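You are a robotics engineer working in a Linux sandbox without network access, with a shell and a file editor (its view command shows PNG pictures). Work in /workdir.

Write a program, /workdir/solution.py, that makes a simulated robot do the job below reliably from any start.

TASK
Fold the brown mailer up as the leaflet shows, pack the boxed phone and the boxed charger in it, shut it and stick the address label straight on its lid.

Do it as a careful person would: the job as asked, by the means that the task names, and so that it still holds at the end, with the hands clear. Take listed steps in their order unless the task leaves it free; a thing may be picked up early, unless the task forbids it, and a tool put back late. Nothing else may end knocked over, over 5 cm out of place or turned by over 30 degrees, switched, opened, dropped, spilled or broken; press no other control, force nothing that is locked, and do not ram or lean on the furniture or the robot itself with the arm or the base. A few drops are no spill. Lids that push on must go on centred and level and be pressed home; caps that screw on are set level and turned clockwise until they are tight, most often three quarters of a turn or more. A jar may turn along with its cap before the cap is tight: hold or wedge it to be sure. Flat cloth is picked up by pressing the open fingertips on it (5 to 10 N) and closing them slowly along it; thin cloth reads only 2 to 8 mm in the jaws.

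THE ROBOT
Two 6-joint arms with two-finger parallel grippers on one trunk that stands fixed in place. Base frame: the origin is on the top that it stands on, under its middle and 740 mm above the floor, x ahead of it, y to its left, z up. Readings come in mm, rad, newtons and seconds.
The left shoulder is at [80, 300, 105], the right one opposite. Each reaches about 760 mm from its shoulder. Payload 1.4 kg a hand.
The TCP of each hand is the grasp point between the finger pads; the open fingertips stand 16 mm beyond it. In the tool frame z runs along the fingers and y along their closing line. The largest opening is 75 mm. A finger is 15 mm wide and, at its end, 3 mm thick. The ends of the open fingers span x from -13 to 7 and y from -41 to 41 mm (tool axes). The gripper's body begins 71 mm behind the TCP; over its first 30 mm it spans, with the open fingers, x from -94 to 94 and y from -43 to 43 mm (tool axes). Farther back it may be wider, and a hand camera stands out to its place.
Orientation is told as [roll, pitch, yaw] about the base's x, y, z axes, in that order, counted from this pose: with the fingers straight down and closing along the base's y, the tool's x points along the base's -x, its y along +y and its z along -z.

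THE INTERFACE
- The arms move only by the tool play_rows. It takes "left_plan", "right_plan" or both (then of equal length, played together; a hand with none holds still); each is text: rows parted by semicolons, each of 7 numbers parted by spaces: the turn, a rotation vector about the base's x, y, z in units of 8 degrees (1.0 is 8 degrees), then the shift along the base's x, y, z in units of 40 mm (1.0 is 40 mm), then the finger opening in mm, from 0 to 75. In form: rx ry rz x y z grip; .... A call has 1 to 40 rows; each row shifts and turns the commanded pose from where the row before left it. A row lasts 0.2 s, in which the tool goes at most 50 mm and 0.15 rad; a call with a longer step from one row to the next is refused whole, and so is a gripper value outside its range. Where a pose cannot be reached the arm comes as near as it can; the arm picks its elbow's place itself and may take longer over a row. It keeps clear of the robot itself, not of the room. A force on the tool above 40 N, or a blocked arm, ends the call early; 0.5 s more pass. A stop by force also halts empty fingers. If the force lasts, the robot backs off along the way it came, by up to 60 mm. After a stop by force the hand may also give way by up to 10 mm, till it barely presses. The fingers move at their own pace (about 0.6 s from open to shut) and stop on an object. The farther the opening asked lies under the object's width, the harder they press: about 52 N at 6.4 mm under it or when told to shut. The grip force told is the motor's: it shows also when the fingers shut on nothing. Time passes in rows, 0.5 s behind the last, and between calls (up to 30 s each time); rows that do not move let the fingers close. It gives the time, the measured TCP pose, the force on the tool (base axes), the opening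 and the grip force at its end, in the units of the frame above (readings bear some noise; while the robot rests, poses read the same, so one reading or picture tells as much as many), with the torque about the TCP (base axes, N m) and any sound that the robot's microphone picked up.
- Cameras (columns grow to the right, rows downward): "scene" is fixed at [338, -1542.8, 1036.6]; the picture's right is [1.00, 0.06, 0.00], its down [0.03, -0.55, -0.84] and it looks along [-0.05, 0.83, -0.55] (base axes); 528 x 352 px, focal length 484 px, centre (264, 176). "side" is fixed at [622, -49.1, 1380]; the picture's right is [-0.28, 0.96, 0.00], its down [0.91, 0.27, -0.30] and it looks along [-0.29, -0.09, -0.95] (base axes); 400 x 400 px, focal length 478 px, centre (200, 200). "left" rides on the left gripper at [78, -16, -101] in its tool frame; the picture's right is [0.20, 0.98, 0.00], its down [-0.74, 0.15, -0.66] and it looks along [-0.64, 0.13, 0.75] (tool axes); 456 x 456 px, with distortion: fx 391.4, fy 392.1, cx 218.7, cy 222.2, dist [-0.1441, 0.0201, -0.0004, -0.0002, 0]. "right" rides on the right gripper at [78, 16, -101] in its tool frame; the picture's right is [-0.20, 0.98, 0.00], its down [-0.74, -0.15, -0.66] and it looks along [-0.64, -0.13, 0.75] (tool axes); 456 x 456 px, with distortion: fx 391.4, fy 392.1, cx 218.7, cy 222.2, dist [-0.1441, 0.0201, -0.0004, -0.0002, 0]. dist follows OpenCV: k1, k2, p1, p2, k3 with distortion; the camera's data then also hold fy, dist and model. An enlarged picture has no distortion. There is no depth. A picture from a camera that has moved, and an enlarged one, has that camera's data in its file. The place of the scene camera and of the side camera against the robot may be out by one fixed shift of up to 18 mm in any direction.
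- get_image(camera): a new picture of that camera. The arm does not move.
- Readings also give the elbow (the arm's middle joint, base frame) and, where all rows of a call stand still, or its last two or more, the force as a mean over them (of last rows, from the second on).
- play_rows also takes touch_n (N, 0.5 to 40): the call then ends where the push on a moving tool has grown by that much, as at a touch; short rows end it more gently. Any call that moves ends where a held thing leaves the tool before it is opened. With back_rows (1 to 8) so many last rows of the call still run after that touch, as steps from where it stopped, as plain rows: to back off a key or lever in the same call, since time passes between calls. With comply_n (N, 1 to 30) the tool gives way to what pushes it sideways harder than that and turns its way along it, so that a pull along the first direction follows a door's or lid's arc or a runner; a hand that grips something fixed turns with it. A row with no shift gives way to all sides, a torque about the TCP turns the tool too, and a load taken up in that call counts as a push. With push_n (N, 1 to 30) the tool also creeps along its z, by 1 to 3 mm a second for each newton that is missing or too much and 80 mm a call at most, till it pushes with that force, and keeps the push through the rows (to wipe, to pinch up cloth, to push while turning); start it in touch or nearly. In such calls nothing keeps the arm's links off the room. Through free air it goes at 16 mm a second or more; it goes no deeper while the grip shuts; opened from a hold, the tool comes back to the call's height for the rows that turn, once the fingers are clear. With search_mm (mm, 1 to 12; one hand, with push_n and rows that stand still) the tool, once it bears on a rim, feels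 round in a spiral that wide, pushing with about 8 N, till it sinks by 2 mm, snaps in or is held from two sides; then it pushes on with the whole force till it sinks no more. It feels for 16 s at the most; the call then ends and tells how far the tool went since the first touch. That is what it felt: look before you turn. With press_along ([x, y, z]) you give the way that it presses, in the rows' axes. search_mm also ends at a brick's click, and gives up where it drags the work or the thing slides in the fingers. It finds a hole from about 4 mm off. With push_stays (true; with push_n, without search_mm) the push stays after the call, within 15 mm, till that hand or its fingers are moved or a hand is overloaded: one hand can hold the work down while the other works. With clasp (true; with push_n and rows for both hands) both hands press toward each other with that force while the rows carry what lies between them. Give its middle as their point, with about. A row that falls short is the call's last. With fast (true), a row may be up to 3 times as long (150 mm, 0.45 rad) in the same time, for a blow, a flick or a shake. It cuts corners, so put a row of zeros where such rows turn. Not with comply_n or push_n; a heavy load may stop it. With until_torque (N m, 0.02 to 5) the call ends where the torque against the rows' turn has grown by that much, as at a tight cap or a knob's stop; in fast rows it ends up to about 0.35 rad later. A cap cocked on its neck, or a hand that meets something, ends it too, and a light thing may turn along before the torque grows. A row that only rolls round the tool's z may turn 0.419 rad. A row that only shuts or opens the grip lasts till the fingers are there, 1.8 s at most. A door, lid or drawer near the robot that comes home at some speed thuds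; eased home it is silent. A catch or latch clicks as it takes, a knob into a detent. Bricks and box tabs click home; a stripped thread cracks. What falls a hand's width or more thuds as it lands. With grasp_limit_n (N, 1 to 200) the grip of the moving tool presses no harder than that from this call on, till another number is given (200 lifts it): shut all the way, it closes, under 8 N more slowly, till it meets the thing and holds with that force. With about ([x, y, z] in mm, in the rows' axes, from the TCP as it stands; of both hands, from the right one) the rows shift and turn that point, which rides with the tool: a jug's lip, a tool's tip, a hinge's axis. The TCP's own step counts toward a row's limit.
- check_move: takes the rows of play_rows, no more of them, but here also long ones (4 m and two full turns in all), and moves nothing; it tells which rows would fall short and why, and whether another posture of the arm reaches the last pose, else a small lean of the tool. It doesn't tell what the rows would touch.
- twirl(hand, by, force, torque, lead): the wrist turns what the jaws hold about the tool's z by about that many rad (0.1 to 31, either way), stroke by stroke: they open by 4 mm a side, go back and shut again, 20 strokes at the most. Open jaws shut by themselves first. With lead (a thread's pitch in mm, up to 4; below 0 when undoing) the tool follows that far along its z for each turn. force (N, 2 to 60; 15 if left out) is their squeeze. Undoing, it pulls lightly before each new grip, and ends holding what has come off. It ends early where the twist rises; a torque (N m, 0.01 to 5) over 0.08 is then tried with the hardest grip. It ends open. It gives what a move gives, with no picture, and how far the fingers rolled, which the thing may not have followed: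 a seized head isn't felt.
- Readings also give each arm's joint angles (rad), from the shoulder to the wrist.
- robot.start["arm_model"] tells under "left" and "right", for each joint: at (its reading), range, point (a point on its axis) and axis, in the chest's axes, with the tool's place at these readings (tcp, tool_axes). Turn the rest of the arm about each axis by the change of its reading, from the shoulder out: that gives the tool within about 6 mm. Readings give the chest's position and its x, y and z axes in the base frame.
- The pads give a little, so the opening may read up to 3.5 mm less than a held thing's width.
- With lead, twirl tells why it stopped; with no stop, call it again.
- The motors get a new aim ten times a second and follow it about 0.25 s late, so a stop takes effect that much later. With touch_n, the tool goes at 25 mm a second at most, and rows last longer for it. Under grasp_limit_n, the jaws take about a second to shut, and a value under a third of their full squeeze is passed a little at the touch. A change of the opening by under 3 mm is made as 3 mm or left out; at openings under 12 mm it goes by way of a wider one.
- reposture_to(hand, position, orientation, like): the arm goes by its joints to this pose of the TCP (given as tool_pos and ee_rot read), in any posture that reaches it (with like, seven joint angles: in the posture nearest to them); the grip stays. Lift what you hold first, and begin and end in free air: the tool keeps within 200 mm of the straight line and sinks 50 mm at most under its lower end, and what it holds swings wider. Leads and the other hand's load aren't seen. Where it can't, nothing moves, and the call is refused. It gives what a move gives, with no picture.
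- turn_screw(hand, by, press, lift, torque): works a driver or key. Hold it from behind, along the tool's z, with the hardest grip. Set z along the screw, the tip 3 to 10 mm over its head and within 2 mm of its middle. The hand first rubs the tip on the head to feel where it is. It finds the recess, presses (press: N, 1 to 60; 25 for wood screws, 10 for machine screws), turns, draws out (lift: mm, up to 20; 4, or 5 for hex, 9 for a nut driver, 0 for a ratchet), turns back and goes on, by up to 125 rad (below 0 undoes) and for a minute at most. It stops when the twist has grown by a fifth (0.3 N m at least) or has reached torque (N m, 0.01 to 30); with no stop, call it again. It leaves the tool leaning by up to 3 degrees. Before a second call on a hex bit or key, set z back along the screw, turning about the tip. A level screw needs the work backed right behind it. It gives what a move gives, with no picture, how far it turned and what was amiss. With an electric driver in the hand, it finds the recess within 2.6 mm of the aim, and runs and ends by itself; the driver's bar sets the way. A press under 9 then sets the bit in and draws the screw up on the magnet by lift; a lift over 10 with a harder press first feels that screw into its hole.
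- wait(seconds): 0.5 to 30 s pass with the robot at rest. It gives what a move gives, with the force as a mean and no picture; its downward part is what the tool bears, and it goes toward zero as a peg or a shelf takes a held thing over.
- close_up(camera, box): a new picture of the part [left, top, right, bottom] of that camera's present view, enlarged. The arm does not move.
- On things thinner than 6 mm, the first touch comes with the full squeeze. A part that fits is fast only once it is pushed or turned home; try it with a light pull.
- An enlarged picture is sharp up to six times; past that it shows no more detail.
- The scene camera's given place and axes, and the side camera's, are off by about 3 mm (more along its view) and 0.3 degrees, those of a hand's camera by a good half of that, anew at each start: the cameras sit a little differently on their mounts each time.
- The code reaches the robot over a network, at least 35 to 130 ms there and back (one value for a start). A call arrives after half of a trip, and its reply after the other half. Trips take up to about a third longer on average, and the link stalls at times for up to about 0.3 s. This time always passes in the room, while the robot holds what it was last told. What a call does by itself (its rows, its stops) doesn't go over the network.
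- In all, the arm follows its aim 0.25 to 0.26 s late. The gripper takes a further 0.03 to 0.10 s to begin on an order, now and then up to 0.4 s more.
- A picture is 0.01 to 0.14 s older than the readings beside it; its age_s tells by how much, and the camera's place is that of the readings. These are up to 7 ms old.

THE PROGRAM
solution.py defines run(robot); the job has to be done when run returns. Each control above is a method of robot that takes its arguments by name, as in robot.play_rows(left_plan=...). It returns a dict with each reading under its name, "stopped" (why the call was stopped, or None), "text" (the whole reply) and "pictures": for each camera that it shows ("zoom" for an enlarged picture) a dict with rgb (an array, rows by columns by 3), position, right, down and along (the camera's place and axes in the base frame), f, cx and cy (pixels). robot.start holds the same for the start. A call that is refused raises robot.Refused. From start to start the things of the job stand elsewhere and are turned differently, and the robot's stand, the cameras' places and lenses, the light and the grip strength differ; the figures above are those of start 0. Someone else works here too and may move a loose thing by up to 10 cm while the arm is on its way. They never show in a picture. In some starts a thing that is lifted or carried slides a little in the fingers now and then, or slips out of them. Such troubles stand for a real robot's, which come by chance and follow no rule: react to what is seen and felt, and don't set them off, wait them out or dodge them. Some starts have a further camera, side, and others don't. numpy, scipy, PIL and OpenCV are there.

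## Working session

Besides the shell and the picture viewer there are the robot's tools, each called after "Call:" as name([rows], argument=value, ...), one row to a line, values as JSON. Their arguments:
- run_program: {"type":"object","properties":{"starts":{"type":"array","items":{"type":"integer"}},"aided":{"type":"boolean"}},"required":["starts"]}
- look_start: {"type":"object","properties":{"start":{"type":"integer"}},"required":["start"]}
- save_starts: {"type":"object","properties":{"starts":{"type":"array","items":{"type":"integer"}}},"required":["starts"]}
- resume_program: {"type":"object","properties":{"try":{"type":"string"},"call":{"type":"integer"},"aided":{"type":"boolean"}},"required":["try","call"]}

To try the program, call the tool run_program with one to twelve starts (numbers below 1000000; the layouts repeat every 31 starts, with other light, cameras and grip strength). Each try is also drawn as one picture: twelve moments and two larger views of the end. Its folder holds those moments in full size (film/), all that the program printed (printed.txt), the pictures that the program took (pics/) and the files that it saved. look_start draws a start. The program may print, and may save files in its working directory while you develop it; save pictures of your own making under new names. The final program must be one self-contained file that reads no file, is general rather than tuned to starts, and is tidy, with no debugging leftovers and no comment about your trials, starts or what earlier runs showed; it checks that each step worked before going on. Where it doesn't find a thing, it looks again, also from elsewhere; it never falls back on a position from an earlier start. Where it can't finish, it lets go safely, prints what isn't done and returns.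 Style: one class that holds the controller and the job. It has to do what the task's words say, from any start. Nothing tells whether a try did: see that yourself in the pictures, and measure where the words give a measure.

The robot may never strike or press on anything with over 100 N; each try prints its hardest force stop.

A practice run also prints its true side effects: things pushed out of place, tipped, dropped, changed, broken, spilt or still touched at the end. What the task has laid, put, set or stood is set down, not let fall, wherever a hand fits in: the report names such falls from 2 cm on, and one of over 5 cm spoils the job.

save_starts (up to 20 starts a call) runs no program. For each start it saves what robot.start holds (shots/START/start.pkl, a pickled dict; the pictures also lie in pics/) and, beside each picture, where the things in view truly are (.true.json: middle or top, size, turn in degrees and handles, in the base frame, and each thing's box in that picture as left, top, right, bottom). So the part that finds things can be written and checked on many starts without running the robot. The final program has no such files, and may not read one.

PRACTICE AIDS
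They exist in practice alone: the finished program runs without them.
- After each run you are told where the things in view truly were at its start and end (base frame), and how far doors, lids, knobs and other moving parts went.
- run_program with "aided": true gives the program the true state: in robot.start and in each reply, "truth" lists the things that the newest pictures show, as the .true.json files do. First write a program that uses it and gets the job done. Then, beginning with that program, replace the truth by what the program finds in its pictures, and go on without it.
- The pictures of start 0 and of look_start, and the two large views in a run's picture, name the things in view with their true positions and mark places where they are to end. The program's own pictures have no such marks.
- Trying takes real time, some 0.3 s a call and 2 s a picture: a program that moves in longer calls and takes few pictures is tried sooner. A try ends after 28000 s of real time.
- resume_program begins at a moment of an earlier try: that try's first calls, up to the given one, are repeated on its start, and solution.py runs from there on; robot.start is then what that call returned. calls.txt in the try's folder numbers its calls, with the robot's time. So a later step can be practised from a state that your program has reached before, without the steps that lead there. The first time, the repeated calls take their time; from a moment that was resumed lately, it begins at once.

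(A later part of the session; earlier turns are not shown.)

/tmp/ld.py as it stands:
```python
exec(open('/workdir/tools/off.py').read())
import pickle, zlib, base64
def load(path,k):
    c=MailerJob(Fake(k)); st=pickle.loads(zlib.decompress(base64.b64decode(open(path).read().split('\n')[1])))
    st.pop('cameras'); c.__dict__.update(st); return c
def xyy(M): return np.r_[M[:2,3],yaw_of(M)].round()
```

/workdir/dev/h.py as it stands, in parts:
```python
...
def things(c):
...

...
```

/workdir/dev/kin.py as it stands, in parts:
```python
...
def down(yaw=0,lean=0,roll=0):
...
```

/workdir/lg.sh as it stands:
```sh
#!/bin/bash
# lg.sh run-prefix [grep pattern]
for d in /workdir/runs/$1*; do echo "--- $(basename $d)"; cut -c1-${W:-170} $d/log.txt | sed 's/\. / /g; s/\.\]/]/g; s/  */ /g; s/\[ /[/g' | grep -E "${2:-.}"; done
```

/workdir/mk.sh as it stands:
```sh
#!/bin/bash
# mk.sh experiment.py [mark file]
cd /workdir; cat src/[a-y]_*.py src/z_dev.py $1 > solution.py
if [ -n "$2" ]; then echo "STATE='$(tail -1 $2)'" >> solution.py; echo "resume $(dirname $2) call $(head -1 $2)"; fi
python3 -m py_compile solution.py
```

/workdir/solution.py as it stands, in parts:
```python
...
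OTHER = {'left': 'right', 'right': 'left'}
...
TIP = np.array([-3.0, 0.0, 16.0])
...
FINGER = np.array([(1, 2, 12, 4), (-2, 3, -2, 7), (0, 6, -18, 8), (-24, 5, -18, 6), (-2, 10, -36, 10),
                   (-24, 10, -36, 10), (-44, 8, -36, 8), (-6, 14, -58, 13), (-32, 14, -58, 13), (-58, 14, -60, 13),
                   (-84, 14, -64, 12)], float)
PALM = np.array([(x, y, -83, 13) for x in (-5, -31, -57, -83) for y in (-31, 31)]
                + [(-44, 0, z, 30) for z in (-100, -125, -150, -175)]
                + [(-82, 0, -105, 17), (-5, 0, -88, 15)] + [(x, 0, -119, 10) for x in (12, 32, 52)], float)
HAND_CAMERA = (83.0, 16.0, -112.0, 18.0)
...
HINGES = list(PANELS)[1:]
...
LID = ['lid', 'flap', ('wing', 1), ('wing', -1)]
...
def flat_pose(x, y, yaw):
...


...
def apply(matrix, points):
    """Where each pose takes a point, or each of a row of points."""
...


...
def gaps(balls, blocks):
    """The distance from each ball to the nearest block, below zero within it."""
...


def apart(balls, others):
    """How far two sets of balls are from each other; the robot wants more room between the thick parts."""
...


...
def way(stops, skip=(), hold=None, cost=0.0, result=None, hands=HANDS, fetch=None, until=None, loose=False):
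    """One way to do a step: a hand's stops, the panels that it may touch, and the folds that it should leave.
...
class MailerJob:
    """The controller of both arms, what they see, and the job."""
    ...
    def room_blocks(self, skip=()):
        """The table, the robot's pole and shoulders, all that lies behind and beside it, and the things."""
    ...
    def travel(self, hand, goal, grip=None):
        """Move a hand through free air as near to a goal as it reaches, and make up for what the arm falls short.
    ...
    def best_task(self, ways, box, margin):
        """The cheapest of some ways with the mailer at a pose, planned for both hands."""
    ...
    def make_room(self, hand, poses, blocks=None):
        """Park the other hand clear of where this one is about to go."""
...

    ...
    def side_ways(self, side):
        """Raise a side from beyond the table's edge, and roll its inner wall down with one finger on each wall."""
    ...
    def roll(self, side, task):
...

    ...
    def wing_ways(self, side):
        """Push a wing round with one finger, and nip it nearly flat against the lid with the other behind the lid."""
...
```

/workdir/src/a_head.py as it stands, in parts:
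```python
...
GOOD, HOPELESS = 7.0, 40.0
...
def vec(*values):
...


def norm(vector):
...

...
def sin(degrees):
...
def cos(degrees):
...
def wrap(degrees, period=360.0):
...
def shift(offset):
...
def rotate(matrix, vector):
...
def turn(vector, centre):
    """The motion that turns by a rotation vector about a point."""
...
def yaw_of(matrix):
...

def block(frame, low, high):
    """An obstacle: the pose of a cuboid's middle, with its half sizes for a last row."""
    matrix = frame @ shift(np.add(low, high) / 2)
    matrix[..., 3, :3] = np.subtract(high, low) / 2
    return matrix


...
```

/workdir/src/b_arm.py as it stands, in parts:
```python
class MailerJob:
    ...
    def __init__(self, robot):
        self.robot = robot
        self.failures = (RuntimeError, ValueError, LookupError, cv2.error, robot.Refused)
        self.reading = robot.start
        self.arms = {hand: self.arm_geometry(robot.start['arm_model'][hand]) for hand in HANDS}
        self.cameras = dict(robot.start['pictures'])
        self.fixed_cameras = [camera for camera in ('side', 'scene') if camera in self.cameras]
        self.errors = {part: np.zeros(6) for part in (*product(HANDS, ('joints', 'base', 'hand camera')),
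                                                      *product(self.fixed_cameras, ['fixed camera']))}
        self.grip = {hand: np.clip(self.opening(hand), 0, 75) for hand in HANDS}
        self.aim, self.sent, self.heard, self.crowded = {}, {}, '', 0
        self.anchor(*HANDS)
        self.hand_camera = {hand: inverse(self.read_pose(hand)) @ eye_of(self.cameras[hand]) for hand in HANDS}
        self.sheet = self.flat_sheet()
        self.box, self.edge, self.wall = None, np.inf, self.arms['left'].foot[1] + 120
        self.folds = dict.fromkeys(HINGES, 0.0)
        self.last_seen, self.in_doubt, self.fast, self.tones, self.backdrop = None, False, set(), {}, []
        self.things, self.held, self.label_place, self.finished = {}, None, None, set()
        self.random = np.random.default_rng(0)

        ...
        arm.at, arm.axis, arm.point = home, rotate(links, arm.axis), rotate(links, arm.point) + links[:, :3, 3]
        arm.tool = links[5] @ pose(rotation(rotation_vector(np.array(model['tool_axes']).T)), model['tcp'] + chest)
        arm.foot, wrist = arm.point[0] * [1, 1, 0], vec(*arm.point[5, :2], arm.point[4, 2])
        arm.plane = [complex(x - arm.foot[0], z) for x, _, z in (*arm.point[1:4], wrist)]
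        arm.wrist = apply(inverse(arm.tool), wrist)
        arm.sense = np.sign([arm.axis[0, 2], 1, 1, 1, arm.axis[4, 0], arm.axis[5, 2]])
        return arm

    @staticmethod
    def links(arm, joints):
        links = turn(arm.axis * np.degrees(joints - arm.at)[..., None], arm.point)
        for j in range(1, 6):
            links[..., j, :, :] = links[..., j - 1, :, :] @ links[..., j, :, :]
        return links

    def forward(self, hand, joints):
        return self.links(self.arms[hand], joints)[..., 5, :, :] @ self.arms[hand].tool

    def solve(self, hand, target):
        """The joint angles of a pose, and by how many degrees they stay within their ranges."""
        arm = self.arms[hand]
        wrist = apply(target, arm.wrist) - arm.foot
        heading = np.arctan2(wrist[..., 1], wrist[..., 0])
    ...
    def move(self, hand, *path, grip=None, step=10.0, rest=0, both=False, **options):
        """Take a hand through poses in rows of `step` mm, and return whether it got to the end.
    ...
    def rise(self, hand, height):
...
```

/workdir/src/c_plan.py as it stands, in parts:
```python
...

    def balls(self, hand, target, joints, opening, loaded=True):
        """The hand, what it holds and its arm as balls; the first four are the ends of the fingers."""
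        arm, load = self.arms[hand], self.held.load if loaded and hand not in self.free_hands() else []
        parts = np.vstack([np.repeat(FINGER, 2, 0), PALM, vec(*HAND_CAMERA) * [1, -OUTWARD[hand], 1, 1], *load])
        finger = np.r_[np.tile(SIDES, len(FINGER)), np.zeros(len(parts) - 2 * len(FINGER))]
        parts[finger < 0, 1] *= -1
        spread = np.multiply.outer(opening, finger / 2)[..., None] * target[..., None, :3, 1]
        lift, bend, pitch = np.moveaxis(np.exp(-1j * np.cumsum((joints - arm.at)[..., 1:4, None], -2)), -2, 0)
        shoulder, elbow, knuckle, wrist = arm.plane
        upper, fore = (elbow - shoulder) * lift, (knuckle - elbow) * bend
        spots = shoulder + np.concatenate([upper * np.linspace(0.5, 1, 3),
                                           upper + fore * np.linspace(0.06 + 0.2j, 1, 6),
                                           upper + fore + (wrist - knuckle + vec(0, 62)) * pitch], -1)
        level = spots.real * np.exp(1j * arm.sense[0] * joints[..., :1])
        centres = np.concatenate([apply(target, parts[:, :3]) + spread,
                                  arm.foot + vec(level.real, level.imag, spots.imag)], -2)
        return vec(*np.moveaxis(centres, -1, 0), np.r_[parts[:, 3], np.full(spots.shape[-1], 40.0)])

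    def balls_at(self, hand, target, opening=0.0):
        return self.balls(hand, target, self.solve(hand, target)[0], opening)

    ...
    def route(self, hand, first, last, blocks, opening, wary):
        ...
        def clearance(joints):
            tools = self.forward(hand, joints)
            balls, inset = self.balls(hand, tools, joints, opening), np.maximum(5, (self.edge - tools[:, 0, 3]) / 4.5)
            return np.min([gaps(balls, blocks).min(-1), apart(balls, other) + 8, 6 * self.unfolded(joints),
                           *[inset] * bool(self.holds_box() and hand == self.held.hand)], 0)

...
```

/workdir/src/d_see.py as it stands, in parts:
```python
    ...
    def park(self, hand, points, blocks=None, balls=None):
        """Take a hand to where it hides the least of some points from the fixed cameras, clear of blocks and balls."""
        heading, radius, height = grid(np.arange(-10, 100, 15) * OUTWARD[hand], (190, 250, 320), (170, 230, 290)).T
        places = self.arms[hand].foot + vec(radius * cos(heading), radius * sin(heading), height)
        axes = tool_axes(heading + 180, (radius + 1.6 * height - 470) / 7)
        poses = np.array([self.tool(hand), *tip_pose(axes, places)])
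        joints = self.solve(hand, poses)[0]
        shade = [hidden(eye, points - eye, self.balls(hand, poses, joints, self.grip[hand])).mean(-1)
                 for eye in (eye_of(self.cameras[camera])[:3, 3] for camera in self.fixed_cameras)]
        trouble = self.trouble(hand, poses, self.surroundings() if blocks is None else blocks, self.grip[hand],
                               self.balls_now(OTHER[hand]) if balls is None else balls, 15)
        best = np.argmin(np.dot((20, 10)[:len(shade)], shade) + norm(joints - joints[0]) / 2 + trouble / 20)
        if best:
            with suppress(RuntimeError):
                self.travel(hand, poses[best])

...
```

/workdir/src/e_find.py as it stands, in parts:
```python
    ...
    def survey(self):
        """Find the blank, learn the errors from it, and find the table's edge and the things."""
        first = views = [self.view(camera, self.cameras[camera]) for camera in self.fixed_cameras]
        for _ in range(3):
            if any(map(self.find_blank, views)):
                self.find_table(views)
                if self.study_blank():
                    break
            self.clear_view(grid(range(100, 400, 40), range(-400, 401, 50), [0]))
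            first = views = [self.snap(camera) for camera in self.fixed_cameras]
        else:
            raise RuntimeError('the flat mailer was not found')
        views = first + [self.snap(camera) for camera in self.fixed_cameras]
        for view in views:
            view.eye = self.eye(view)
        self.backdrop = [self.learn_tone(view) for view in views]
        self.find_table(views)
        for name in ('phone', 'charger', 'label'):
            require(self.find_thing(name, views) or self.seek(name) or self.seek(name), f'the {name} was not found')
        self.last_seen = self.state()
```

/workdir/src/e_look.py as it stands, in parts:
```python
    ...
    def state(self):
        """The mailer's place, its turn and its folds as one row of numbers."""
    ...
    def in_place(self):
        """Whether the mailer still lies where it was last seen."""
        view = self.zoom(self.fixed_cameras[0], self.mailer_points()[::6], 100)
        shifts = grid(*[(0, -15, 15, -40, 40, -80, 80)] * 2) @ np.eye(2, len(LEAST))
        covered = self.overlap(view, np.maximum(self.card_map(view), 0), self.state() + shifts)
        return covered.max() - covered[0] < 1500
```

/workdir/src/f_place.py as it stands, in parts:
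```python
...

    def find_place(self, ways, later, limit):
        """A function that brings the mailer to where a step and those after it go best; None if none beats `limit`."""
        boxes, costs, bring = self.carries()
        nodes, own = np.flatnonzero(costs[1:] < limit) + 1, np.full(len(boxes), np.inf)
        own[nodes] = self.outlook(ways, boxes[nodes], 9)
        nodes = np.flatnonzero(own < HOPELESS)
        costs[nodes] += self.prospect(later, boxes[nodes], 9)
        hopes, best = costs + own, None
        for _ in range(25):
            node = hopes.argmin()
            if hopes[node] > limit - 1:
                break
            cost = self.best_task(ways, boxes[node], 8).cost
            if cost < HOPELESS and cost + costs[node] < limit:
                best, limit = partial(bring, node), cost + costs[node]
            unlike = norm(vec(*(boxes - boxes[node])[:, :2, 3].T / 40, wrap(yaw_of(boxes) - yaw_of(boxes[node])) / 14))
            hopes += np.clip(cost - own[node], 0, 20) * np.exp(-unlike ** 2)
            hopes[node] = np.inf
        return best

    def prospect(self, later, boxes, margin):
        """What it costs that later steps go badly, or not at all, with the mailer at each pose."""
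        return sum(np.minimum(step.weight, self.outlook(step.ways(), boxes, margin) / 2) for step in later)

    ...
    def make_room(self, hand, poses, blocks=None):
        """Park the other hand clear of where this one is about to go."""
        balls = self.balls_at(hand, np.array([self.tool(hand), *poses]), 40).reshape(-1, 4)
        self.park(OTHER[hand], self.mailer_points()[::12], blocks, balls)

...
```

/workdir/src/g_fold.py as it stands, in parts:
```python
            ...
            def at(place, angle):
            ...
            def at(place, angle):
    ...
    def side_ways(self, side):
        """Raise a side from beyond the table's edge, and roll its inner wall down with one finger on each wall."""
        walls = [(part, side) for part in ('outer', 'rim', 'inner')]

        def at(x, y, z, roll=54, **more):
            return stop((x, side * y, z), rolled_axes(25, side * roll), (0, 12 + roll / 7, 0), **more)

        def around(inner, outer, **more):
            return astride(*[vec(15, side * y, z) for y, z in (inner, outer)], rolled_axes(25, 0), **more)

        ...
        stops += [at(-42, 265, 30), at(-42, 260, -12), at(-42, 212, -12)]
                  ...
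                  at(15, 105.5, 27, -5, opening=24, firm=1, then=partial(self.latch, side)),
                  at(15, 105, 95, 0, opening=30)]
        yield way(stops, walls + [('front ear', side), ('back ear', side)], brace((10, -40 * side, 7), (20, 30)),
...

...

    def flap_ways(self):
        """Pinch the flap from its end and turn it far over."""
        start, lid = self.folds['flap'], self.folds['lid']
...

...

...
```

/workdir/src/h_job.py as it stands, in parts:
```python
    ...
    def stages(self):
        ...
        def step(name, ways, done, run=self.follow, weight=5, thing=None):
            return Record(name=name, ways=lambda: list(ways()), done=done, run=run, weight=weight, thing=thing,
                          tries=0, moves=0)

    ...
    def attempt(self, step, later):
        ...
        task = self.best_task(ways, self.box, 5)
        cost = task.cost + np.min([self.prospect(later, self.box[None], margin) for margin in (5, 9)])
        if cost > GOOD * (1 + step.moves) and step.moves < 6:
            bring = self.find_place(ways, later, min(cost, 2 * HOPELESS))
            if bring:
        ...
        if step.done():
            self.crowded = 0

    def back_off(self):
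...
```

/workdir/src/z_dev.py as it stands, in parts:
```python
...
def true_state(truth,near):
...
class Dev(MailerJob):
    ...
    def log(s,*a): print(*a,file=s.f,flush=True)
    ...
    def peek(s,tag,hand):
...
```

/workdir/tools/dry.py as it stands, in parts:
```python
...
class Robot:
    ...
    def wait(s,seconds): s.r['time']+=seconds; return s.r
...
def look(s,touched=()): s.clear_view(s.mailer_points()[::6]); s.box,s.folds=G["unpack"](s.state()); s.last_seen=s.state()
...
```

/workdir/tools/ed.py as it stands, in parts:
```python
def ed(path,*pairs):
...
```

```bash
cd /workdir; grep -n "^GOOD\|^HOPELESS\|GOOD, " src/a_head.py; grep -n "balls_at\|crowded" src/*.py | cut -c1-150; grep -n "def yaw_of" -B1 -A4 src/a_head.py; python3 - <<'E'
exec(open('tools/ed.py').read())
ed('c_plan.py',
"def balls(self, hand, target, joints, opening, loaded=True):","def balls(self, hand, target, joints, opening, loaded=False):",
"""    def balls_at(self, hand, target, opening=0.0):
        return self.balls(hand, target, self.solve(hand, target)[0], opening)""",
"""    def balls_at(self, hand, target, opening=0.0, loaded=False):
        return self.balls(hand, target, self.solve(hand, target)[0], opening, loaded)""",
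"            balls, inset = self.balls(hand, tools, joints, opening), np.maximum(5, (self.edge - tools[:, 0, 3]) / 4.5)\n",
"            balls = self.balls(hand, tools, joints, opening, True)\n            inset = np.maximum(5, (self.edge - tools[:, 0, 3]) / 4.5)\n")
ed('d_see.py',"self.balls(hand, poses, joints, self.grip[hand])).mean(-1)","self.balls(hand, poses, joints, self.grip[hand], True)).mean(-1)")
ed('f_place.py',"*poses]), 40).reshape(-1, 4)","*poses]), 40, True).reshape(-1, 4)",
"def find_place(self, ways, later, limit):","def find_place(self, ways, later, failed, limit):",
"        costs[nodes] += self.prospect(later, boxes[nodes], 9)\n","        costs[nodes] += self.prospect(later, boxes[nodes], 9) + self.distrust(failed, boxes[nodes])\n",
"""            unlike = norm(vec(*(boxes - boxes[node])[:, :2, 3].T / 40, wrap(yaw_of(boxes) - yaw_of(boxes[node])) / 14))
            hopes += np.clip(cost - own[node], 0, 20) * np.exp(-unlike ** 2)
""","""            hopes += np.clip(cost - own[node], 0, 20) * likeness(boxes, boxes[node], 40)
""",
"    def prospect(self, later, boxes, margin):\n",
'''    @staticmethod
    def distrust(failed, boxes):
        """What it costs that the mailer lies, at each pose, much as it did when a step failed once again."""
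        return sum(20 * likeness(boxes, box, 70) for box in failed[1:])

    def prospect(self, later, boxes, margin):
''')
ed('a_head.py',"def block(frame, low, high):\n",
'''def likeness(boxes, box, reach):
    """From 1 to 0, how nearly each of some flat poses is a given one; a degree counts for about 3 mm."""
    change = vec(*(boxes - box)[:, :2, 3].T, wrap(yaw_of(boxes) - yaw_of(box)) / 0.35)
    return np.exp(-(norm(change) / reach) ** 2)


def block(frame, low, high):
''')
ed('h_job.py',"tries=0, moves=0)","tries=0, moves=0, failed=[])",
"""        cost = task.cost + np.min([self.prospect(later, self.box[None], margin) for margin in (5, 9)])
""","""        cost = task.cost + np.min([self.prospect(later, self.box[None], margin) for margin in (5, 9)]
                                  + self.distrust(step.failed, self.box[None]))
""".replace("""task.cost + np.min([self.prospect(later, self.box[None], margin) for margin in (5, 9)]
                                  + self.distrust(step.failed, self.box[None]))""","""task.cost + np.min([self.prospect(later, self.box[None], margin)
                                   + self.distrust(step.failed, self.box[None]) for margin in (5, 9)])"""),
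"self.find_place(ways, later, min(cost, 2 * HOPELESS))","self.find_place(ways, later, step.failed, min(cost, 2 * HOPELESS))",
"""            self.crowded = 0
""","""            self.crowded = self.alarms = 0
        else:
            step.failed.append(task.box)
""")
ed('b_arm.py',"self.aim, self.sent, self.heard, self.crowded = {}, {}, '', 0","self.aim, self.sent, self.heard, self.crowded, self.alarms = {}, {}, '', 0, 0")
ed('e_look.py','''"""Whether the mailer still lies where it was last seen."""''','''"""Whether the mailer still lies where it was last seen; each alarm in a step makes the check milder."""''',
"        return covered.max() - covered[0] < 1500\n","        moved = covered.max() - covered[0] > 1500 * 3 ** self.alarms\n        self.alarms += int(moved)\n        return not moved\n")
ed('e_find.py',"        self.last_seen = self.state()\n","        self.last_seen, self.alarms = self.state(), 0\n")
ed('g_fold.py',"at(15, 105, 95, 0, opening=30)]","at(15, 105, 95, 0, opening=30, then=self.come_free)]",
"    def flap_ways(self):\n",
'''    def come_free(self, task):
        """Let a side that hasn't clicked spring open from between the fingers, while the mailer is still held down."""
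        if 'click' not in self.heard:
            self.move(task.hand, grip=70, rest=2)
            self.rise(task.hand, 50)

    def flap_ways(self):
''')
E
awk 'length>120{print FILENAME": "FNR}' src/[a-y]_*.py; cat tools/dry.py | head -70; head -12 tools/off.py
```

```text
37:GOOD, HOPELESS = 7.0, 40.0
src/b_arm.py:16:        self.aim, self.sent, self.heard, self.crowded = {}, {}, '', 0
src/b_arm.py:131:        self.crowded = min(3, self.crowded + ('meet the other arm' in reply['text']))
src/c_plan.py:22:    def balls_at(self, hand, target, opening=0.0):
src/c_plan.py:30:        berth = 47 + 4 * self.crowded
src/c_plan.py:60:        return trouble + short_of(gap, margin + 4) ** 2 / 4 + self.crowded * short_of(gap, 60) / 12
src/f_place.py:28:            balls = self.balls_at(hand, best[hopeful], at.opening)[:, 5::2]
src/f_place.py:68:        worst, wished = np.zeros(len(poses)), self.balls_at(hand, poses[costs.argmin()])
src/f_place.py:69:        work = [(self.balls_at(task.hand, target, at.opening), at) for target, at in zip(task.poses, task.way.stops)]
src/f_place.py:74:            flanks = short_of(gaps(self.balls_at(hand, poses)[:, 8:22], blocks), 14) ** 2
src/f_place.py:156:                able[able] = gaps(self.balls_at(hand, boxes[able] @ grip)[:, 5::2], blocks[able]).min(-1) > 8
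src/f_place.py:205:        balls = self.balls_at(hand, np.array([self.tool(hand), *poses]), 40).reshape(-1, 4)
src/h_job.py:11:        return Record(grasp=grasps[best], balls=self.balls_at(hand, poses[0, best], opening)), costs[best]
src/h_job.py:208:            self.crowded = 0
180-
181:def yaw_of(matrix):
182-    return bearing(matrix[..., :2, 0])
183-
184-
185-def inverse(matrix):
# dry run of solution.py on a perfect, contact-free robot with a perfect job: python3 tools/dry.py START
import sys,os,pickle,json,numpy as np
k=int(sys.argv[1]); G={}; os.makedirs(f'/tmp/dry{k}',exist_ok=True); os.chdir(f'/tmp/dry{k}'); exec(open('/workdir/solution.py').read(),G)
from scipy.spatial.transform import Rotation as Rot
WALL={0:632,4:728,6:780,13:636,19:540,21:648,30:572,7:480}
class Robot:
    dry=1
    class Refused(Exception): pass
    def __init__(s):
        s.start=pickle.load(open(f'/workdir/shots/{k}/start.pkl','rb')); th={}
        for c in ['scene','side','left','right']:
            for t in json.load(open(f'/workdir/shots/{k}/pics/000_{c}.true.json'))['things']: th[t['name']]=t
        s.j=G['MailerJob'](s); s.P={h:s.j.read_pose(h) for h in G['HANDS']}; s.r=dict(s.start,text=''); s.start['truth']=list(th.values())
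    def upd(s):
        for h,P in s.P.items():
            q=s.j.solve(h,P)[0]; s.r[h+'_joint angles']=np.insert(q,2,0); s.r[h+'_tool_pos']=P[:3,3].copy(); s.r[h+'_ee_rot']=Rot.from_matrix(P[:3,:3]@G['TOOL_DOWN']).as_euler('xyz')
    def play_rows(s,left_plan=None,right_plan=None,**kw):
        s.r=dict(s.r)
        for h,p in(('left',left_plan),('right',right_plan)):
            for row in (p.split(';') if p else []):
                v=np.array(row.split(),float); assert np.linalg.norm(v[:3])*8<8.6 and np.linalg.norm(v[3:6])<1.25 and 0<=v[6]<=75,row
                s.P[h]=G['pose'](G['rotation'](v[:3]*8)@s.P[h][:3,:3],s.P[h][:3,3]+v[3:6]*40); s.r[h+'_gripper_width']=v[6]+5*(v[6] in(40,50))+9*(kw.get('grasp_limit_n')==10)
        s.r['time']+=0.5+0.2*len((left_plan or right_plan).split(';')); s.upd(); return s.r
    def check_move(s,**k): return dict(text='ok')
    def wait(s,seconds): s.r['time']+=seconds; return s.r
    def close_up(s,camera,box): return dict(s.r,pictures={'zoom':s.start['pictures'][camera]})
    def get_image(s,camera): return dict(s.r,pictures={camera:s.start['pictures'][camera]})
D=G['Dev']; J=G['MailerJob']
def survey(s):
    try: J.survey(s)
    except RuntimeError as e: s.log('SURVEY',e)
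    s.errors={k:v*0 for k,v in s.errors.items()}; s.anchor('left','right')
    m=s.truth['brown mailer']; s.box=G['flat_pose'](*m['centre'][:2],G['wrap'](m['yaw']-90,180)); s.sync(G['LOOKS'].keys()-{'stuck label'}); s.edge={6:365,15:365,13:398}.get(k,410); s.wall=WALL.get(k,436); s.truth={}; s.last_seen=s.state()
    s.robot.r.start['truth']=[]; s.robot.r.r.pop('truth',None)
    s.q=[]
    try: J.look(s); s.log('look',s.q,J.in_place(s)); s.folds['lid']=90; s.last_seen=s.state(); J.look(s)
    except RuntimeError as e: s.log('LOOK',e,s.q)
    s.log(s.match_thing('stuck label',[s.snap('side')],s.box))
    s.folds=dict.fromkeys(s.folds,0.); s.box=G['flat_pose'](*m['centre'][:2],G['wrap'](m['yaw']-90,180)); s.last_seen=s.state()
def look(s,touched=()): s.clear_view(s.mailer_points()[::6]); s.box,s.folds=G["unpack"](s.state()); s.last_seen=s.state()
def find(s,name,views,near=None):
    old=dict(s.things); r=J.find_thing(s,name,views,near)
    if near is not None: s.things=old; return True
    return r
def stick(s,task): J.stick(s,task); s.label_place=G['flat_pose'](0,20,0)
def latch(s,side,task): s.heard='click'
D.survey=survey; D.look=look; D.find_thing=find; D.mark=lambda *a:None; D.in_place=lambda s:True; D.stick=stick; D.latch=latch
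G['run'](Robot())
print(''.join(l for l in open('log.txt') if not l.startswith(('  T#','  E#','MARK','=='))))
import glob,pickle,sys,os,json,time
exec(compile(''.join(open(f).read() for f in sorted(glob.glob('/workdir/src/[a-y]_*.py'))),'SRC','exec'))
np.set_printoptions(precision=1, suppress=True, linewidth=200)
sys.path.insert(0,'/workdir/tools')
from mont import mont
class Fake:
    Refused=type("Refused",(Exception,),{})
    def __init__(s,k): s.start=pickle.load(open(f'/workdir/shots/{k}/start.pkl','rb'))
def truth(s):
    th={}
    for c in ['scene','side','left','right']:
        for t in json.load(open(f'/workdir/shots/{s}/pics/000_{c}.true.json'))['things']: th[t['name']]=t
```

```bash
cd /workdir; sed -i "s#open('/workdir/solution.py')#open(os.environ.get('SOL','/workdir/solution.py'))#" tools/dry.py
cat > dev/y7.py <<'E'
PEEK=0; TRIES=7
_f=Dev.follow
def follow(s,task):
    seen=s.__dict__.setdefault('faults',{}); n=seen[s.step.name]=seen.get(s.step.name,0)+1
    if s.held and n==1:
        s.make_room(task.hand,task.poses); s.travel(task.hand,task.poses[0],task.way.stops[0].opening); raise RuntimeError('injected alarm')
    if s.step.name=='fold a wing' and n<3: s.log('injected failure'); return
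    if s.step.name=='roll a side wall in' and n==1:
        l=Dev.latch; Dev.latch=MailerJob.latch; task=s.best_task(s.step.ways(),s.box,5); r=dict(task.way.result); task.way.result=dict(zip(r,(52,43,70))); _f(s,task); Dev.latch=l; s.log('no click'); return
    _f(s,task)
Dev.follow=follow
E
cat src/[a-y]_*.py src/z_dev.py dev/y7.py > /tmp/sol7.py
(SOL=/tmp/sol7.py OMP_NUM_THREADS=1 timeout 500 python3 tools/dry.py 30 > /tmp/dry30.txt 2>&1 &)
cat > /tmp/t13.py <<'E'
exec(open('/tmp/ld.py').read())
c=load('runs/116_start433/mark_07.txt',30); c.in_doubt=False
c.box=flat_pose(378,-78,13); c.folds=dict.fromkeys(HINGES,90.); c.folds.update({'lid':-33,'flap':70,('wing',1):0,('wing',-1):0,('rim',1):81,('rim',-1):81,('inner',1):99,('inner',-1):99})
c.fast={k for k in HINGES if k not in LID}
ways=list(c.wing_ways(1)); t=c.best_task(ways,c.box,5); H=c.balls_at(OTHER[t.hand],t.hold); print(t.hand,t.cost,[w is t.way for w in ways],c.edge,c.things['feeder'][:2,3])
R=c.room_blocks()
for P,at in zip(t.poses,t.way.stops):
    B=c.balls_at(t.hand,P,at.opening); g=np.array([gaps(B,np.array([b])) for b in R]); i,j=np.unravel_index(g.argmin(),g.shape)
    print(apply(P,TIP).round(),P[:3,2].round(2)*100,'block',i,'ball',j,B[j].round(),g.min().round(),'other',apart(B,H).round(),'room',c.solve(t.hand,P)[1].round(), np.degrees(c.solve(t.hand,P)[0]).round())
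print(len(R),FINGER,PALM,HAND_CAMERA)
E
python3 /tmp/t13.py
cat > dev/y6.py <<'E'
PEEK=0; TRIES=2; LAST=7
def exp(c):
    c.in_doubt=False; c.k=6; c.tries=0
    c.folds.update({('outer',1):52,('rim',1):43,('inner',1):70}); c.look(HINGES)
    task=c.best_task(list(c.side_ways(1)),c.box,5); c.roll(1,task); c.look(task.way.skip); c.log(c.heard)
E
./mk.sh dev/y6.py runs/116_start433/mark_07.txt
```

```text
left 5.708239271122722 [False, True, False, False] 417.7482590366878 [214.4 264.1]
[208.  69.  68.] [ 37. -65. -67.] block 11 ball 39 [175. 218.  98.  18.] 5.0 other 114.0 room 7.0 [ 65. -38. 153.  17.  93. -38.]
[222.  26.  70.] [ 32. -84. -43.] block 11 ball 39 [204. 179.  53.  18.] 4.0 other 89.0 room 10.0 [ 59. -33. 165. -16.  81. -41.]
[254.  28.  94.] [ 25. -84. -48.] block 11 ball 39 [230. 181.  81.  18.] 7.0 other 53.0 room 19.0 [ 45. -28. 151.  -1.  66. -38.]
[269.  20.  99.] [ 25. -84. -48.] block 2 ball 42 [ -2. 360. 347.  40.] 18.0 other 38.0 room 22.0 [ 44. -24. 148.  -2.  65. -39.]
[275.   7. 108.] [ 29. -83. -48.] block 2 ball 42 [  6. 359. 350.  40.] 26.0 other 31.0 room 25.0 [ 48. -22. 146.  -3.  70. -41.]
[267. -17. 118.] [ 35. -82. -46.] block 4 ball 40 [ 45. 322. 229.  40.] 39.0 other 38.0 room 28.0 [ 56. -20. 144.  -6.  81. -42.]
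[269. -37. 123.] [ 40. -85. -36.] block 4 ball 40 [ 50. 317. 231.  40.] 41.0 other 39.0 room 28.0 [ 60. -17. 148. -19.  85. -38.]
[264. -42. 119.] [ 34. -89. -30.] block 4 ball 40 [ 51. 314. 232.  40.] 42.0 other 47.0 room 24.0 [ 58. -16. 151. -27.  79. -37.]
[269. -37. 123.] [ 40. -85. -36.] block 4 ball 40 [ 50. 317. 231.  40.] 41.0 other 39.0 room 28.0 [ 60. -17. 148. -19.  85. -38.]
[265. -10. 112.] [ 35. -82. -46.] block 2 ball 42 [ 16. 364. 350.  40.] 36.0 other 39.0 room 26.0 [ 56. -22. 147.  -7.  80. -43.]
[266.  26.  98.] [ 35. -82. -46.] block 2 ball 42 [ -8. 380. 338.  40.] 12.0 other 44.0 room 19.0 [ 50. -28. 153.  -6.  75. -46.]
[257.  65.  98.] [ 44. -66. -61.] block 2 ball 42 [-14. 404. 324.  40.] 6.0 other 71.0 room 14.0 [ 54. -34. 148.  13.  88. -44.]
12 [[  1.   2.  12.   4.]
 [ -2.   3.  -2.   7.]
 [  0.   6. -18.   8.]
 [-24.   5. -18.   6.]
 [ -2.  10. -36.  10.]
 [-24.  10. -36.  10.]
 [-44.   8. -36.   8.]
 [ -6.  14. -58.  13.]
 [-32.  14. -58.  13.]
 [-58.  14. -60.  13.]
 [-84.  14. -64.  12.]] [[  -5.  -31.  -83.   13.]
 [  -5.   31.  -83.   13.]
 [ -31.  -31.  -83.   13.]
 [ -31.   31.  -83.   13.]
 [ -57.  -31.  -83.   13.]
 [ -57.   31.  -83.   13.]
 [ -83.  -31.  -83.   13.]
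 [ -83.   31.  -83.   13.]
 [ -44.    0. -100.   30.]
 [ -44.    0. -125.   30.]
 [ -44.    0. -150.   30.]
 [ -44.    0. -175.   30.]
 [ -82.    0. -105.   17.]
 [  -5.    0.  -88.   15.]
 [  12.    0. -119.   10.]
 [  32.    0. -119.   10.]
 [  52.    0. -119.   10.]] (83.0, 16.0, -112.0, 18.0)
resume runs/116_start433 call 206
```

Call:
resume_program(try="116_start433", call=259, aided=true)

```text
start 433: the program ran to its end; ended at 590 s after 4 calls; force stops 0; side effects: none; picture: runs/120_start433/film.png
truly, at the start (base frame, mm): brown mailer middle [229.0, -73.0, 2.0], turned 59.0 degrees; boxed phone middle [319.0, -525.0, 9.0], turned -109.0 degrees; brown mailer inside top [226.0, -71.0, 3.0], turned 59.0 degrees; boxed charger middle [168.0, -498.0, 10.0], turned 142.0 degrees; address label middle [251.0, 267.0, 75.0], turned 99.0 degrees; brown mailer left front ear middle [243.0, -238.0, 2.0], turned to -0.0 degrees (shut 90.0, open 0.0); label feeder middle [213.0, 261.0, 38.0], turned 99.0 degrees; brown mailer front wall middle [313.0, -123.0, 2.0], turned to 0.0 degrees (shut 90.0, open 0.0); brown mailer right inner wall middle [336.0, 107.0, 2.0], turned to 0.0 degrees (shut 90.0, open 0.0); brown mailer right wall top middle [319.0, 77.0, 2.0], turned to 0.0 degrees (shut 90.0, open 0.0); brown mailer left outer wall middle [157.0, -193.0, 2.0], turned to -0.0 degrees (shut 90.0, open 0.0); brown mailer right outer wall middle [301.0, 47.0, 2.0], turned to -0.0 degrees (shut 90.0, open 0.0); brown mailer left wall top middle [140.0, -223.0, 2.0], turned to 0.0 degrees (shut 90.0, open 0.0); brown mailer right back ear middle [215.0, 92.0, 2.0], turned to 0.0 degrees (shut 90.0, open 0.0); brown mailer left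 inner wall middle [122.0, -253.0, 2.0], turned to 0.0 degrees (shut 90.0, open 0.0); brown mailer right front ear middle [381.0, -7.0, 2.0], turned to -0.0 degrees (shut 90.0, open 0.0)
truly, at the end (base frame, mm): brown mailer middle [318.0, -69.0, 2.0], turned -60.0 degrees; boxed phone middle [319.0, -525.0, 9.0], turned -109.0 degrees; brown mailer inside top [321.0, -67.0, 3.0], turned -60.0 degrees; boxed charger middle [168.0, -498.0, 10.0], turned 142.0 degrees; address label middle [251.0, 267.0, 75.0], turned 99.0 degrees; brown mailer front wall middle [259.0, -102.0, 33.0], turned to 89.3 degrees (shut 90.0, open 0.0); brown mailer back wall middle [379.0, -34.0, 33.0], turned to 81.8 degrees (shut 90.0, open 0.0); brown mailer left front ear middle [181.0, 3.0, 32.0], turned to -35.0 degrees (shut 90.0, open 0.0); brown mailer left outer wall middle [249.0, 53.0, 2.0], turned to 0.3 degrees (shut 90.0, open 0.0); brown mailer lid middle [421.0, -10.0, 112.0], turned to -33.6 degrees (shut 90.0, open 0.0); brown mailer left lid wing middle [363.0, 95.0, 113.0], turned to 0.1 degrees (shut 90.0, open 0.0); brown mailer left wall top middle [231.0, 84.0, 2.0], turned to -0.2 degrees (shut 90.0, open 0.0); brown mailer right inner wall middle [375.0, -170.0, 66.0], turned to 68.7 degrees (shut 90.0, open 0.0); brown mailer right back ear middle [406.0, -141.0, 36.0], turned to 86.3 degrees (shut 90.0, open 0.0); brown mailer right outer wall middle [381.0, -180.0, 26.0], turned to 51.9 degrees (shut 90.0, open 0.0); brown mailer left inner wall middle [215.0, 113.0, 2.0], turned to -0.1 degrees (shut 90.0, open 0.0)
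truly, parts that move: brown mailer left front ear turns from 90 (shut) to 0 (open) degrees: -0 at the start, -35 to -0 on the way, -35 at the end; brown mailer front wall turns from 90 (shut) to 0 (open) degrees: 0 at the start, 0 to 89.3 on the way, 89.3 at the end; brown mailer right inner wall turns from 90 (shut) to 0 (open) degrees: 0 at the start, 0 to 68.7 on the way, 68.7 at the end; brown mailer right wall top turns from 90 (shut) to 0 (open) degrees: 0 at the start, 0 to 43.6 on the way, 43.6 at the end; brown mailer left outer wall turns from 90 (shut) to 0 (open) degrees: -0 at the start, -0 to 0.3 on the way, 0.3 at the end; brown mailer right outer wall turns from 90 (shut) to 0 (open) degrees: -0 at the start, -0 to 51.9 on the way, 51.9 at the end; brown mailer left wall top turns from 90 (shut) to 0 (open) degrees: 0 at the start, -0.2 to 0 on the way, -0.2 at the end; brown mailer right back ear turns from 90 (shut) to 0 (open) degrees: 0 at the start, 0 to 86.3 on the way, 86.3 at the end
```

```bash
cd /workdir; cp old/final_a.py solution.py; W=700 ./lg.sh 120; cat /tmp/dry30.txt | cut -c1-170
```

```text
--- 120_start433
 T#208 580s [318 -69 -150] err [-1 2 -1] front=82(+7) lid=-34 o+=52 r+=44 i+=69 be-=-36(-6)
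#208 580s do r cost 0.5/0.0 hold [10 -40 7] z [0 0 -1]
EXC AttributeError("'Dev' object has no attribute 'alarms'") exp:2186>roll:1653>follow:2166>follow:1484>set_hold:2134>set_hold:1466>in_place:1248
end #210 590s real 22 cpu 5
```

```bash
cd /workdir; sed -i 's/c.in_doubt=False;/c.in_doubt=False; c.alarms=0;/' dev/y6.py; ./mk.sh dev/y6.py runs/116_start433/mark_07.txt
```

```text
resume runs/116_start433 call 206
```

Call:
resume_program(try="116_start433", call=259, aided=true)

```text
start 433: the program ran to its end; ended at 682 s after 56 calls; force stops 0; side effects: none; picture: runs/121_start433/film.png
truly, at the start (base frame, mm): brown mailer middle [229.0, -73.0, 2.0], turned 59.0 degrees; boxed phone middle [319.0, -525.0, 9.0], turned -109.0 degrees; brown mailer inside top [226.0, -71.0, 3.0], turned 59.0 degrees; boxed charger middle [168.0, -498.0, 10.0], turned 142.0 degrees; address label middle [251.0, 267.0, 75.0], turned 99.0 degrees; brown mailer left front ear middle [243.0, -238.0, 2.0], turned to -0.0 degrees (shut 90.0, open 0.0); label feeder middle [213.0, 261.0, 38.0], turned 99.0 degrees; brown mailer front wall middle [313.0, -123.0, 2.0], turned to 0.0 degrees (shut 90.0, open 0.0); brown mailer right inner wall middle [336.0, 107.0, 2.0], turned to 0.0 degrees (shut 90.0, open 0.0); brown mailer right wall top middle [319.0, 77.0, 2.0], turned to 0.0 degrees (shut 90.0, open 0.0); brown mailer left outer wall middle [157.0, -193.0, 2.0], turned to -0.0 degrees (shut 90.0, open 0.0); brown mailer right outer wall middle [301.0, 47.0, 2.0], turned to -0.0 degrees (shut 90.0, open 0.0); brown mailer left wall top middle [140.0, -223.0, 2.0], turned to 0.0 degrees (shut 90.0, open 0.0); brown mailer right back ear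 middle [215.0, 92.0, 2.0], turned to 0.0 degrees (shut 90.0, open 0.0); brown mailer left inner wall middle [122.0, -253.0, 2.0], turned to 0.0 degrees (shut 90.0, open 0.0); brown mailer right front ear middle [381.0, -7.0, 2.0], turned to -0.0 degrees (shut 90.0, open 0.0)
truly, at the end (base frame, mm): brown mailer middle [317.0, -69.0, 2.0], turned -60.0 degrees; boxed phone middle [319.0, -525.0, 9.0], turned -109.0 degrees; brown mailer inside top [321.0, -67.0, 3.0], turned -60.0 degrees; boxed charger middle [168.0, -498.0, 10.0], turned 142.0 degrees; address label middle [251.0, 267.0, 75.0], turned 99.0 degrees; brown mailer left lid wing middle [362.0, 95.0, 114.0], turned to 0.1 degrees (shut 90.0, open 0.0); brown mailer right inner wall middle [375.0, -171.0, 66.0], turned to 69.3 degrees (shut 90.0, open 0.0); brown mailer right wall top middle [390.0, -197.0, 55.0], turned to 43.0 degrees (shut 90.0, open 0.0); brown mailer right lid wing middle [481.0, -115.0, 114.0], turned to 0.2 degrees (shut 90.0, open 0.0); brown mailer tuck flap middle [475.0, 20.0, 181.0], turned to -1.1 degrees (shut 90.0, open 0.0); label feeder middle [213.0, 261.0, 38.0], turned 99.0 degrees; brown mailer right front ear middle [337.0, -179.0, 32.0], turned to 89.9 degrees (shut 90.0, open 0.0); brown mailer right outer wall middle [380.0, -181.0, 26.0], turned to 51.9 degrees (shut 90.0, open 0.0); brown mailer right back ear middle [406.0, -142.0, 36.0], turned to 86.1 degrees (shut 90.0, open 0.0); brown mailer lid middle [421.0, -11.0, 112.0], turned to -33.6 degrees (shut 90.0, open 0.0); brown mailer left inner wall middle [214.0, 113.0, 2.0], turned to -0.1 degrees (shut 90.0, open 0.0)
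truly, parts that move: brown mailer left front ear turns from 90 (shut) to 0 (open) degrees: -0 at the start, -35 to -0 on the way, -34.9 at the end; brown mailer front wall turns from 90 (shut) to 0 (open) degrees: 0 at the start, 0 to 89.3 on the way, 89.1 at the end; brown mailer right inner wall turns from 90 (shut) to 0 (open) degrees: 0 at the start, 0 to 120.1 on the way, 69.3 at the end; brown mailer right wall top turns from 90 (shut) to 0 (open) degrees: 0 at the start, 0 to 65.9 on the way, 43 at the end; brown mailer left outer wall turns from 90 (shut) to 0 (open) degrees: -0 at the start, -0 to 0.3 on the way, 0.2 at the end; brown mailer right outer wall turns from 90 (shut) to 0 (open) degrees: -0 at the start, -0 to 90.4 on the way, 51.9 at the end; brown mailer left wall top turns from 90 (shut) to 0 (open) degrees: 0 at the start, -0.2 to 0 on the way, -0.2 at the end; brown mailer right back ear turns from 90 (shut) to 0 (open) degrees: 0 at the start, 0 to 91.6 on the way, 86.1 at the end
```

```bash
cd /workdir; cp old/final_a.py solution.py; W=900 ./lg.sh 121; cat /tmp/dry30.txt | cut -c1-170
```

```text
--- 121_start433
 T#208 580s [318 -69 -150] err [-1 2 -1] front=82(+7) lid=-34 o+=52 r+=44 i+=69 be-=-36(-6)
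#208 580s do r cost 0.5/0.0 hold [10 -40 7] z [0 0 -1]
 >> #227 624s stopped in row 3 (right hand): the held thing left the tool
 latch [103 27] F2 w23.0 | [103 27] F3 w23.0 | [106 26] F24 w9.2 box[0 3 1] front=89 i+=119 r+=60 o+=90 be+=90 lid=-39 | [106 22] F11 w10.5 | [107 13] F9 w10.8 | [105 10] F3 w23.8 | [104 28] F-3 w24.0 box[0 3 1] i+=107 r+=58 | [106 26] F19 w9.0 | [107 24] F9 w10.2 | [107 12] F6 w10.5 | [106 9] F2 w23.5 i+=114 | [104 48] F1 w24.0 | [105 47] F3 w18.2 | [106 46] F10 w10.0 | [105 47] F1 w23.8 box[0 3 -0] i+=102 | [104 29] F2 w23.8 | [106 26] F24 w9.2 | [106 22] F12 w10.5 | [106 14] F8 w10.8 box[0 3 1] i+=118 r+=61 | [105 10] F3 w23.8
 T#262 682s [317 -69 -150] front=89 r+=43(-33) i+=69(+31) be-=-36(-6)
end #262 682s real 256 cpu 9
  calib 2 18
  calib 2 18
  calib 2 18
  calib 2 18
  calib 2 18
  calib 2 18
SURVEY the flat mailer was not found
look ['0.62', '0.69', '0.66'] True
None
#140 227s carry r[40.  0.  8.] to [319. -73. -31.]
#147 253s do r cost 2.0/0.8 hold [-45.  22.   7.] z [ 0.2 -0.1 -1. ]
#159 289s carry r[ 83. -55.  36.] to [ 319. -133. -101.]
#166 306s do l cost 0.8/0.0 hold [33. -0.  7.] z [-0.2 -0.  -1. ]
#179 349s do l cost 0.7/0.0 hold [33. -0.  7.] z [-0.2 -0.  -1. ]
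#194 389s do r cost 1.1/0.0 hold [-14.  10.   7.] z [ 0.1  0.2 -1. ]
#209 434s carry l[ 65. -55.  36.] to [ 319. -133.  159.]
#217 454s do l cost 0.5/0.0 hold [10. 55.  7.] z [ 0.  0. -1.]
#230 498s do l cost 2.2/0.0 hold [10. 55.  7.] z [ 0.  0. -1.]
#243 543s do l cost 0.7/0.0 hold [30. 55.  7.] z [ 0.  0. -1.]
no click
#288 644s do l cost 0.6/0.0 hold [30. 55.  7.] z [ 0.  0. -1.]
#309 686s carry r[66. 55. 36.] to [ 319.  -13. -151.]
#316 703s do r cost 0.7/0.0 hold [ 30. -25.   7.] z [ 0.  0. -1.]
#329 749s do r cost 2.1/0.0 hold [ 30. -25.   7.] z [ 0.  0. -1.]
#342 795s do r cost 1.3/0.0 hold [ 10. -40.   7.] z [-0.2  0.2 -0.9]
#366 858s carry r[ 66. -25.  36.] to [ 289. -313. -131.]
#374 880s do l cost 0.1/0.0 hold [30. 55.  7.] z [ 0.  0. -1.]
#385 922s carry r[ 66. -25.  36.] to [ 259. -313.   -1.]
injected failure
injected failure
#393 946s carry r[66. 55. 36.] to [334. -73. 159.]
#401 968s do r cost 1.0/0.0 hold [-25.  10.   7.] z [-0.2  0.1 -1. ]
#417 1012s do l cost 2.5/0.0 hold [-10. -30.   7.] z [-0.2 -0.2 -0.9]
#433 1060s carry r[66. 25. 36.] to [319. -43.  19.]
  SETBACK #449 1099s RuntimeError('injected alarm') attempt:1968>pack:1843>follow:2187
#451 1115s do r cost 0.1/0.1
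  SETBACK #467 1151s RuntimeError('injected alarm') attempt:1968>pack:1843>follow:2187
#469 1167s do r cost 0.1/0.1
#475 1184s do l cost 3.1/1.2 hold [-70.   0.  36.] z [ 0.6 -0.  -0.8]
#480 1208s do l cost 3.1/1.2 hold [-70.   0.  36.] z [ 0.6 -0.  -0.8]
  SETBACK #506 1260s RuntimeError('injected alarm') attempt:1968>label:2140>label:1909>follow:2187
#507 1265s do r cost 0.2/0.0 hold [-18.  28.  70.] z [ 0.2 -0.  -1. ]
  in hand #511 1273s ['side'] 0.12 [ 10.   -6.3 -16.5]
  in hand #513 1275s ['side', 'left'] 0.12 [ 10.   -6.3 -16.5]
  in hand #515 1277s ['side', 'left', 'left'] 0.12 [ 10.   -6.3 -16.5]
#527 1301s do l cost 0.0/0.0
end #531 1321s real 194 cpu 194
```

```bash
cd /workdir; cat > dev/y6.py <<'E'
PEEK=0; TRIES=2; LAST=7
def crease_rim(s,task):
    h=task.hand; base=s.aim[h]
    def P(r,zo,w):
        M=turn(rotate(task.box,vec(-(r-21.8),0,0)),apply(base,TIP))@base
        return shift(rotate(task.box,vec(0,110-w/2*cos(r)-100,zo+w/2*sin(r)-42)))@M
    def W(r,zo): return 8.5*cos(r)+(69-zo)*sin(r)
    for zo,r0,r1,lim,down in ((46,48,22,200,3),(46,35,35,25,12),(42,40,20,25,8),(50,55,25,30,6),(42,24,24,20,16)):
        s.move(h,P(r0,zo,W(r0,zo)+8),grip=W(r0,zo)+10,step=4); s.move(h,P(r0,zo,W(r0,zo)),grip=0,step=2,rest=4,grasp_limit_n=lim)
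        s.peek(f'closed {zo,r0,r1,lim,down}',h)
        s.move(h,P(r1,zo-down,W(r1,zo)-2),step=2,rest=3); s.peek('moved',h)
        rim=true_state(s.truth,s.box)[1]['rim',1]
        if rim>85: s.wait(5)
        s.move(h,grip=26,grasp_limit_n=200)
        if rim>85: return
    raise KeyboardInterrupt
Dev.crease_rim=crease_rim
def exp(c):
    c.in_doubt=False; c.alarms=0; c.k=6; c.tries=0
    c.folds.update({('outer',1):52,('rim',1):43,('inner',1):70}); c.box=flat_pose(318,-69,-150)@shift((0,1,0))
    task=c.best_task(list(c.side_ways(1)),c.box,5); c.roll(1,task); c.log(c.heard)
E
./mk.sh dev/y6.py runs/116_start433/mark_07.txt
```

```text
resume runs/116_start433 call 206
```

Call:
resume_program(try="116_start433", call=259, aided=true)

```text
start 433: the program ran to its end; ended at 652 s after 45 calls; force stops 0; side effects: post box is still touched; post box right side is still touched; post box right inner is still touched; post box lid is still touched; picture: runs/122_start433/film.png
truly, at the start (base frame, mm): brown mailer middle [229.0, -73.0, 2.0], turned 59.0 degrees; boxed phone middle [319.0, -525.0, 9.0], turned -109.0 degrees; brown mailer inside top [226.0, -71.0, 3.0], turned 59.0 degrees; boxed charger middle [168.0, -498.0, 10.0], turned 142.0 degrees; address label middle [251.0, 267.0, 75.0], turned 99.0 degrees; brown mailer left front ear middle [243.0, -238.0, 2.0], turned to -0.0 degrees (shut 90.0, open 0.0); label feeder middle [213.0, 261.0, 38.0], turned 99.0 degrees; brown mailer front wall middle [313.0, -123.0, 2.0], turned to 0.0 degrees (shut 90.0, open 0.0); brown mailer right inner wall middle [336.0, 107.0, 2.0], turned to 0.0 degrees (shut 90.0, open 0.0); brown mailer right wall top middle [319.0, 77.0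, 2.0], turned to 0.0 degrees (shut 90.0, open 0.0); brown mailer left outer wall middle [157.0, -193.0, 2.0], turned to -0.0 degrees (shut 90.0, open 0.0); brown mailer right outer wall middle [301.0, 47.0, 2.0], turned to -0.0 degrees (shut 90.0, open 0.0); brown mailer left wall top middle [140.0, -223.0, 2.0], turned to 0.0 degrees (shut 90.0, open 0.0); brown mailer right back ear middle [215.0, 92.0, 2.0], turned to 0.0 degrees (shut 90.0, open 0.0); brown mailer left inner wall middle [122.0, -253.0, 2.0], turned to 0.0 degrees (shut 90.0, open 0.0); brown mailer right front ear middle [381.0, -7.0, 2.0], turned to -0.0 degrees (shut 90.0, open 0.0)
truly, at the end (base frame, mm): brown mailer middle [318.0, -69.0, 2.0], turned -60.0 degrees; boxed phone middle [319.0, -525.0, 9.0], turned -109.0 degrees; brown mailer inside top [321.0, -67.0, 3.0], turned -60.0 degrees; boxed charger middle [168.0, -498.0, 10.0], turned 142.0 degrees; address label middle [251.0, 267.0, 75.0], turned 99.0 degrees; brown mailer right front ear middle [338.0, -178.0, 32.0], turned to 90.0 degrees (shut 90.0, open 0.0); brown mailer right outer wall middle [371.0, -163.0, 33.0], turned to 89.9 degrees (shut 90.0, open 0.0); brown mailer right inner wall middle [363.0, -149.0, 42.0], turned to 119.8 degrees (shut 90.0, open 0.0); brown mailer right wall top middle [370.0, -161.0, 67.0], turned to 36.5 degrees (shut 90.0, open 0.0); brown mailer front wall middle [260.0, -102.0, 33.0], turned to 89.2 degrees (shut 90.0, open 0.0); brown mailer right back ear middle [406.0, -140.0, 36.0], turned to 89.6 degrees (shut 90.0, open 0.0); brown mailer back wall middle [380.0, -34.0, 33.0], turned to 81.7 degrees (shut 90.0, open 0.0); brown mailer left outer wall middle [249.0, 53.0, 2.0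], turned to 0.2 degrees (shut 90.0, open 0.0); brown mailer left front ear middle [181.0, 2.0, 32.0], turned to -34.9 degrees (shut 90.0, open 0.0); brown mailer left wall top middle [232.0, 83.0, 2.0], turned to -0.2 degrees (shut 90.0, open 0.0); brown mailer right lid wing middle [483.0, -114.0, 112.0], turned to 0.2 degrees (shut 90.0, open 0.0)
truly, parts that move: brown mailer left front ear turns from 90 (shut) to 0 (open) degrees: -0 at the start, -35 to -0 on the way, -34.9 at the end; brown mailer front wall turns from 90 (shut) to 0 (open) degrees: 0 at the start, 0 to 89.3 on the way, 89.2 at the end; brown mailer right inner wall turns from 90 (shut) to 0 (open) degrees: 0 at the start, 0 to 139 on the way, 119.8 at the end; brown mailer right wall top turns from 90 (shut) to 0 (open) degrees: 0 at the start, -7.5 to 56.4 on the way, 36.5 at the end; brown mailer left outer wall turns from 90 (shut) to 0 (open) degrees: -0 at the start, -0 to 0.3 on the way, 0.2 at the end; brown mailer right outer wall turns from 90 (shut) to 0 (open) degrees: -0 at the start, -0 to 90.4 on the way, 89.9 at the end; brown mailer left wall top turns from 90 (shut) to 0 (open) degrees: 0 at the start, -0.2 to 0 on the way, -0.2 at the end; brown mailer right back ear turns from 90 (shut) to 0 (open) degrees: 0 at the start, 0 to 89.9 on the way, 89.6 at the end
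```

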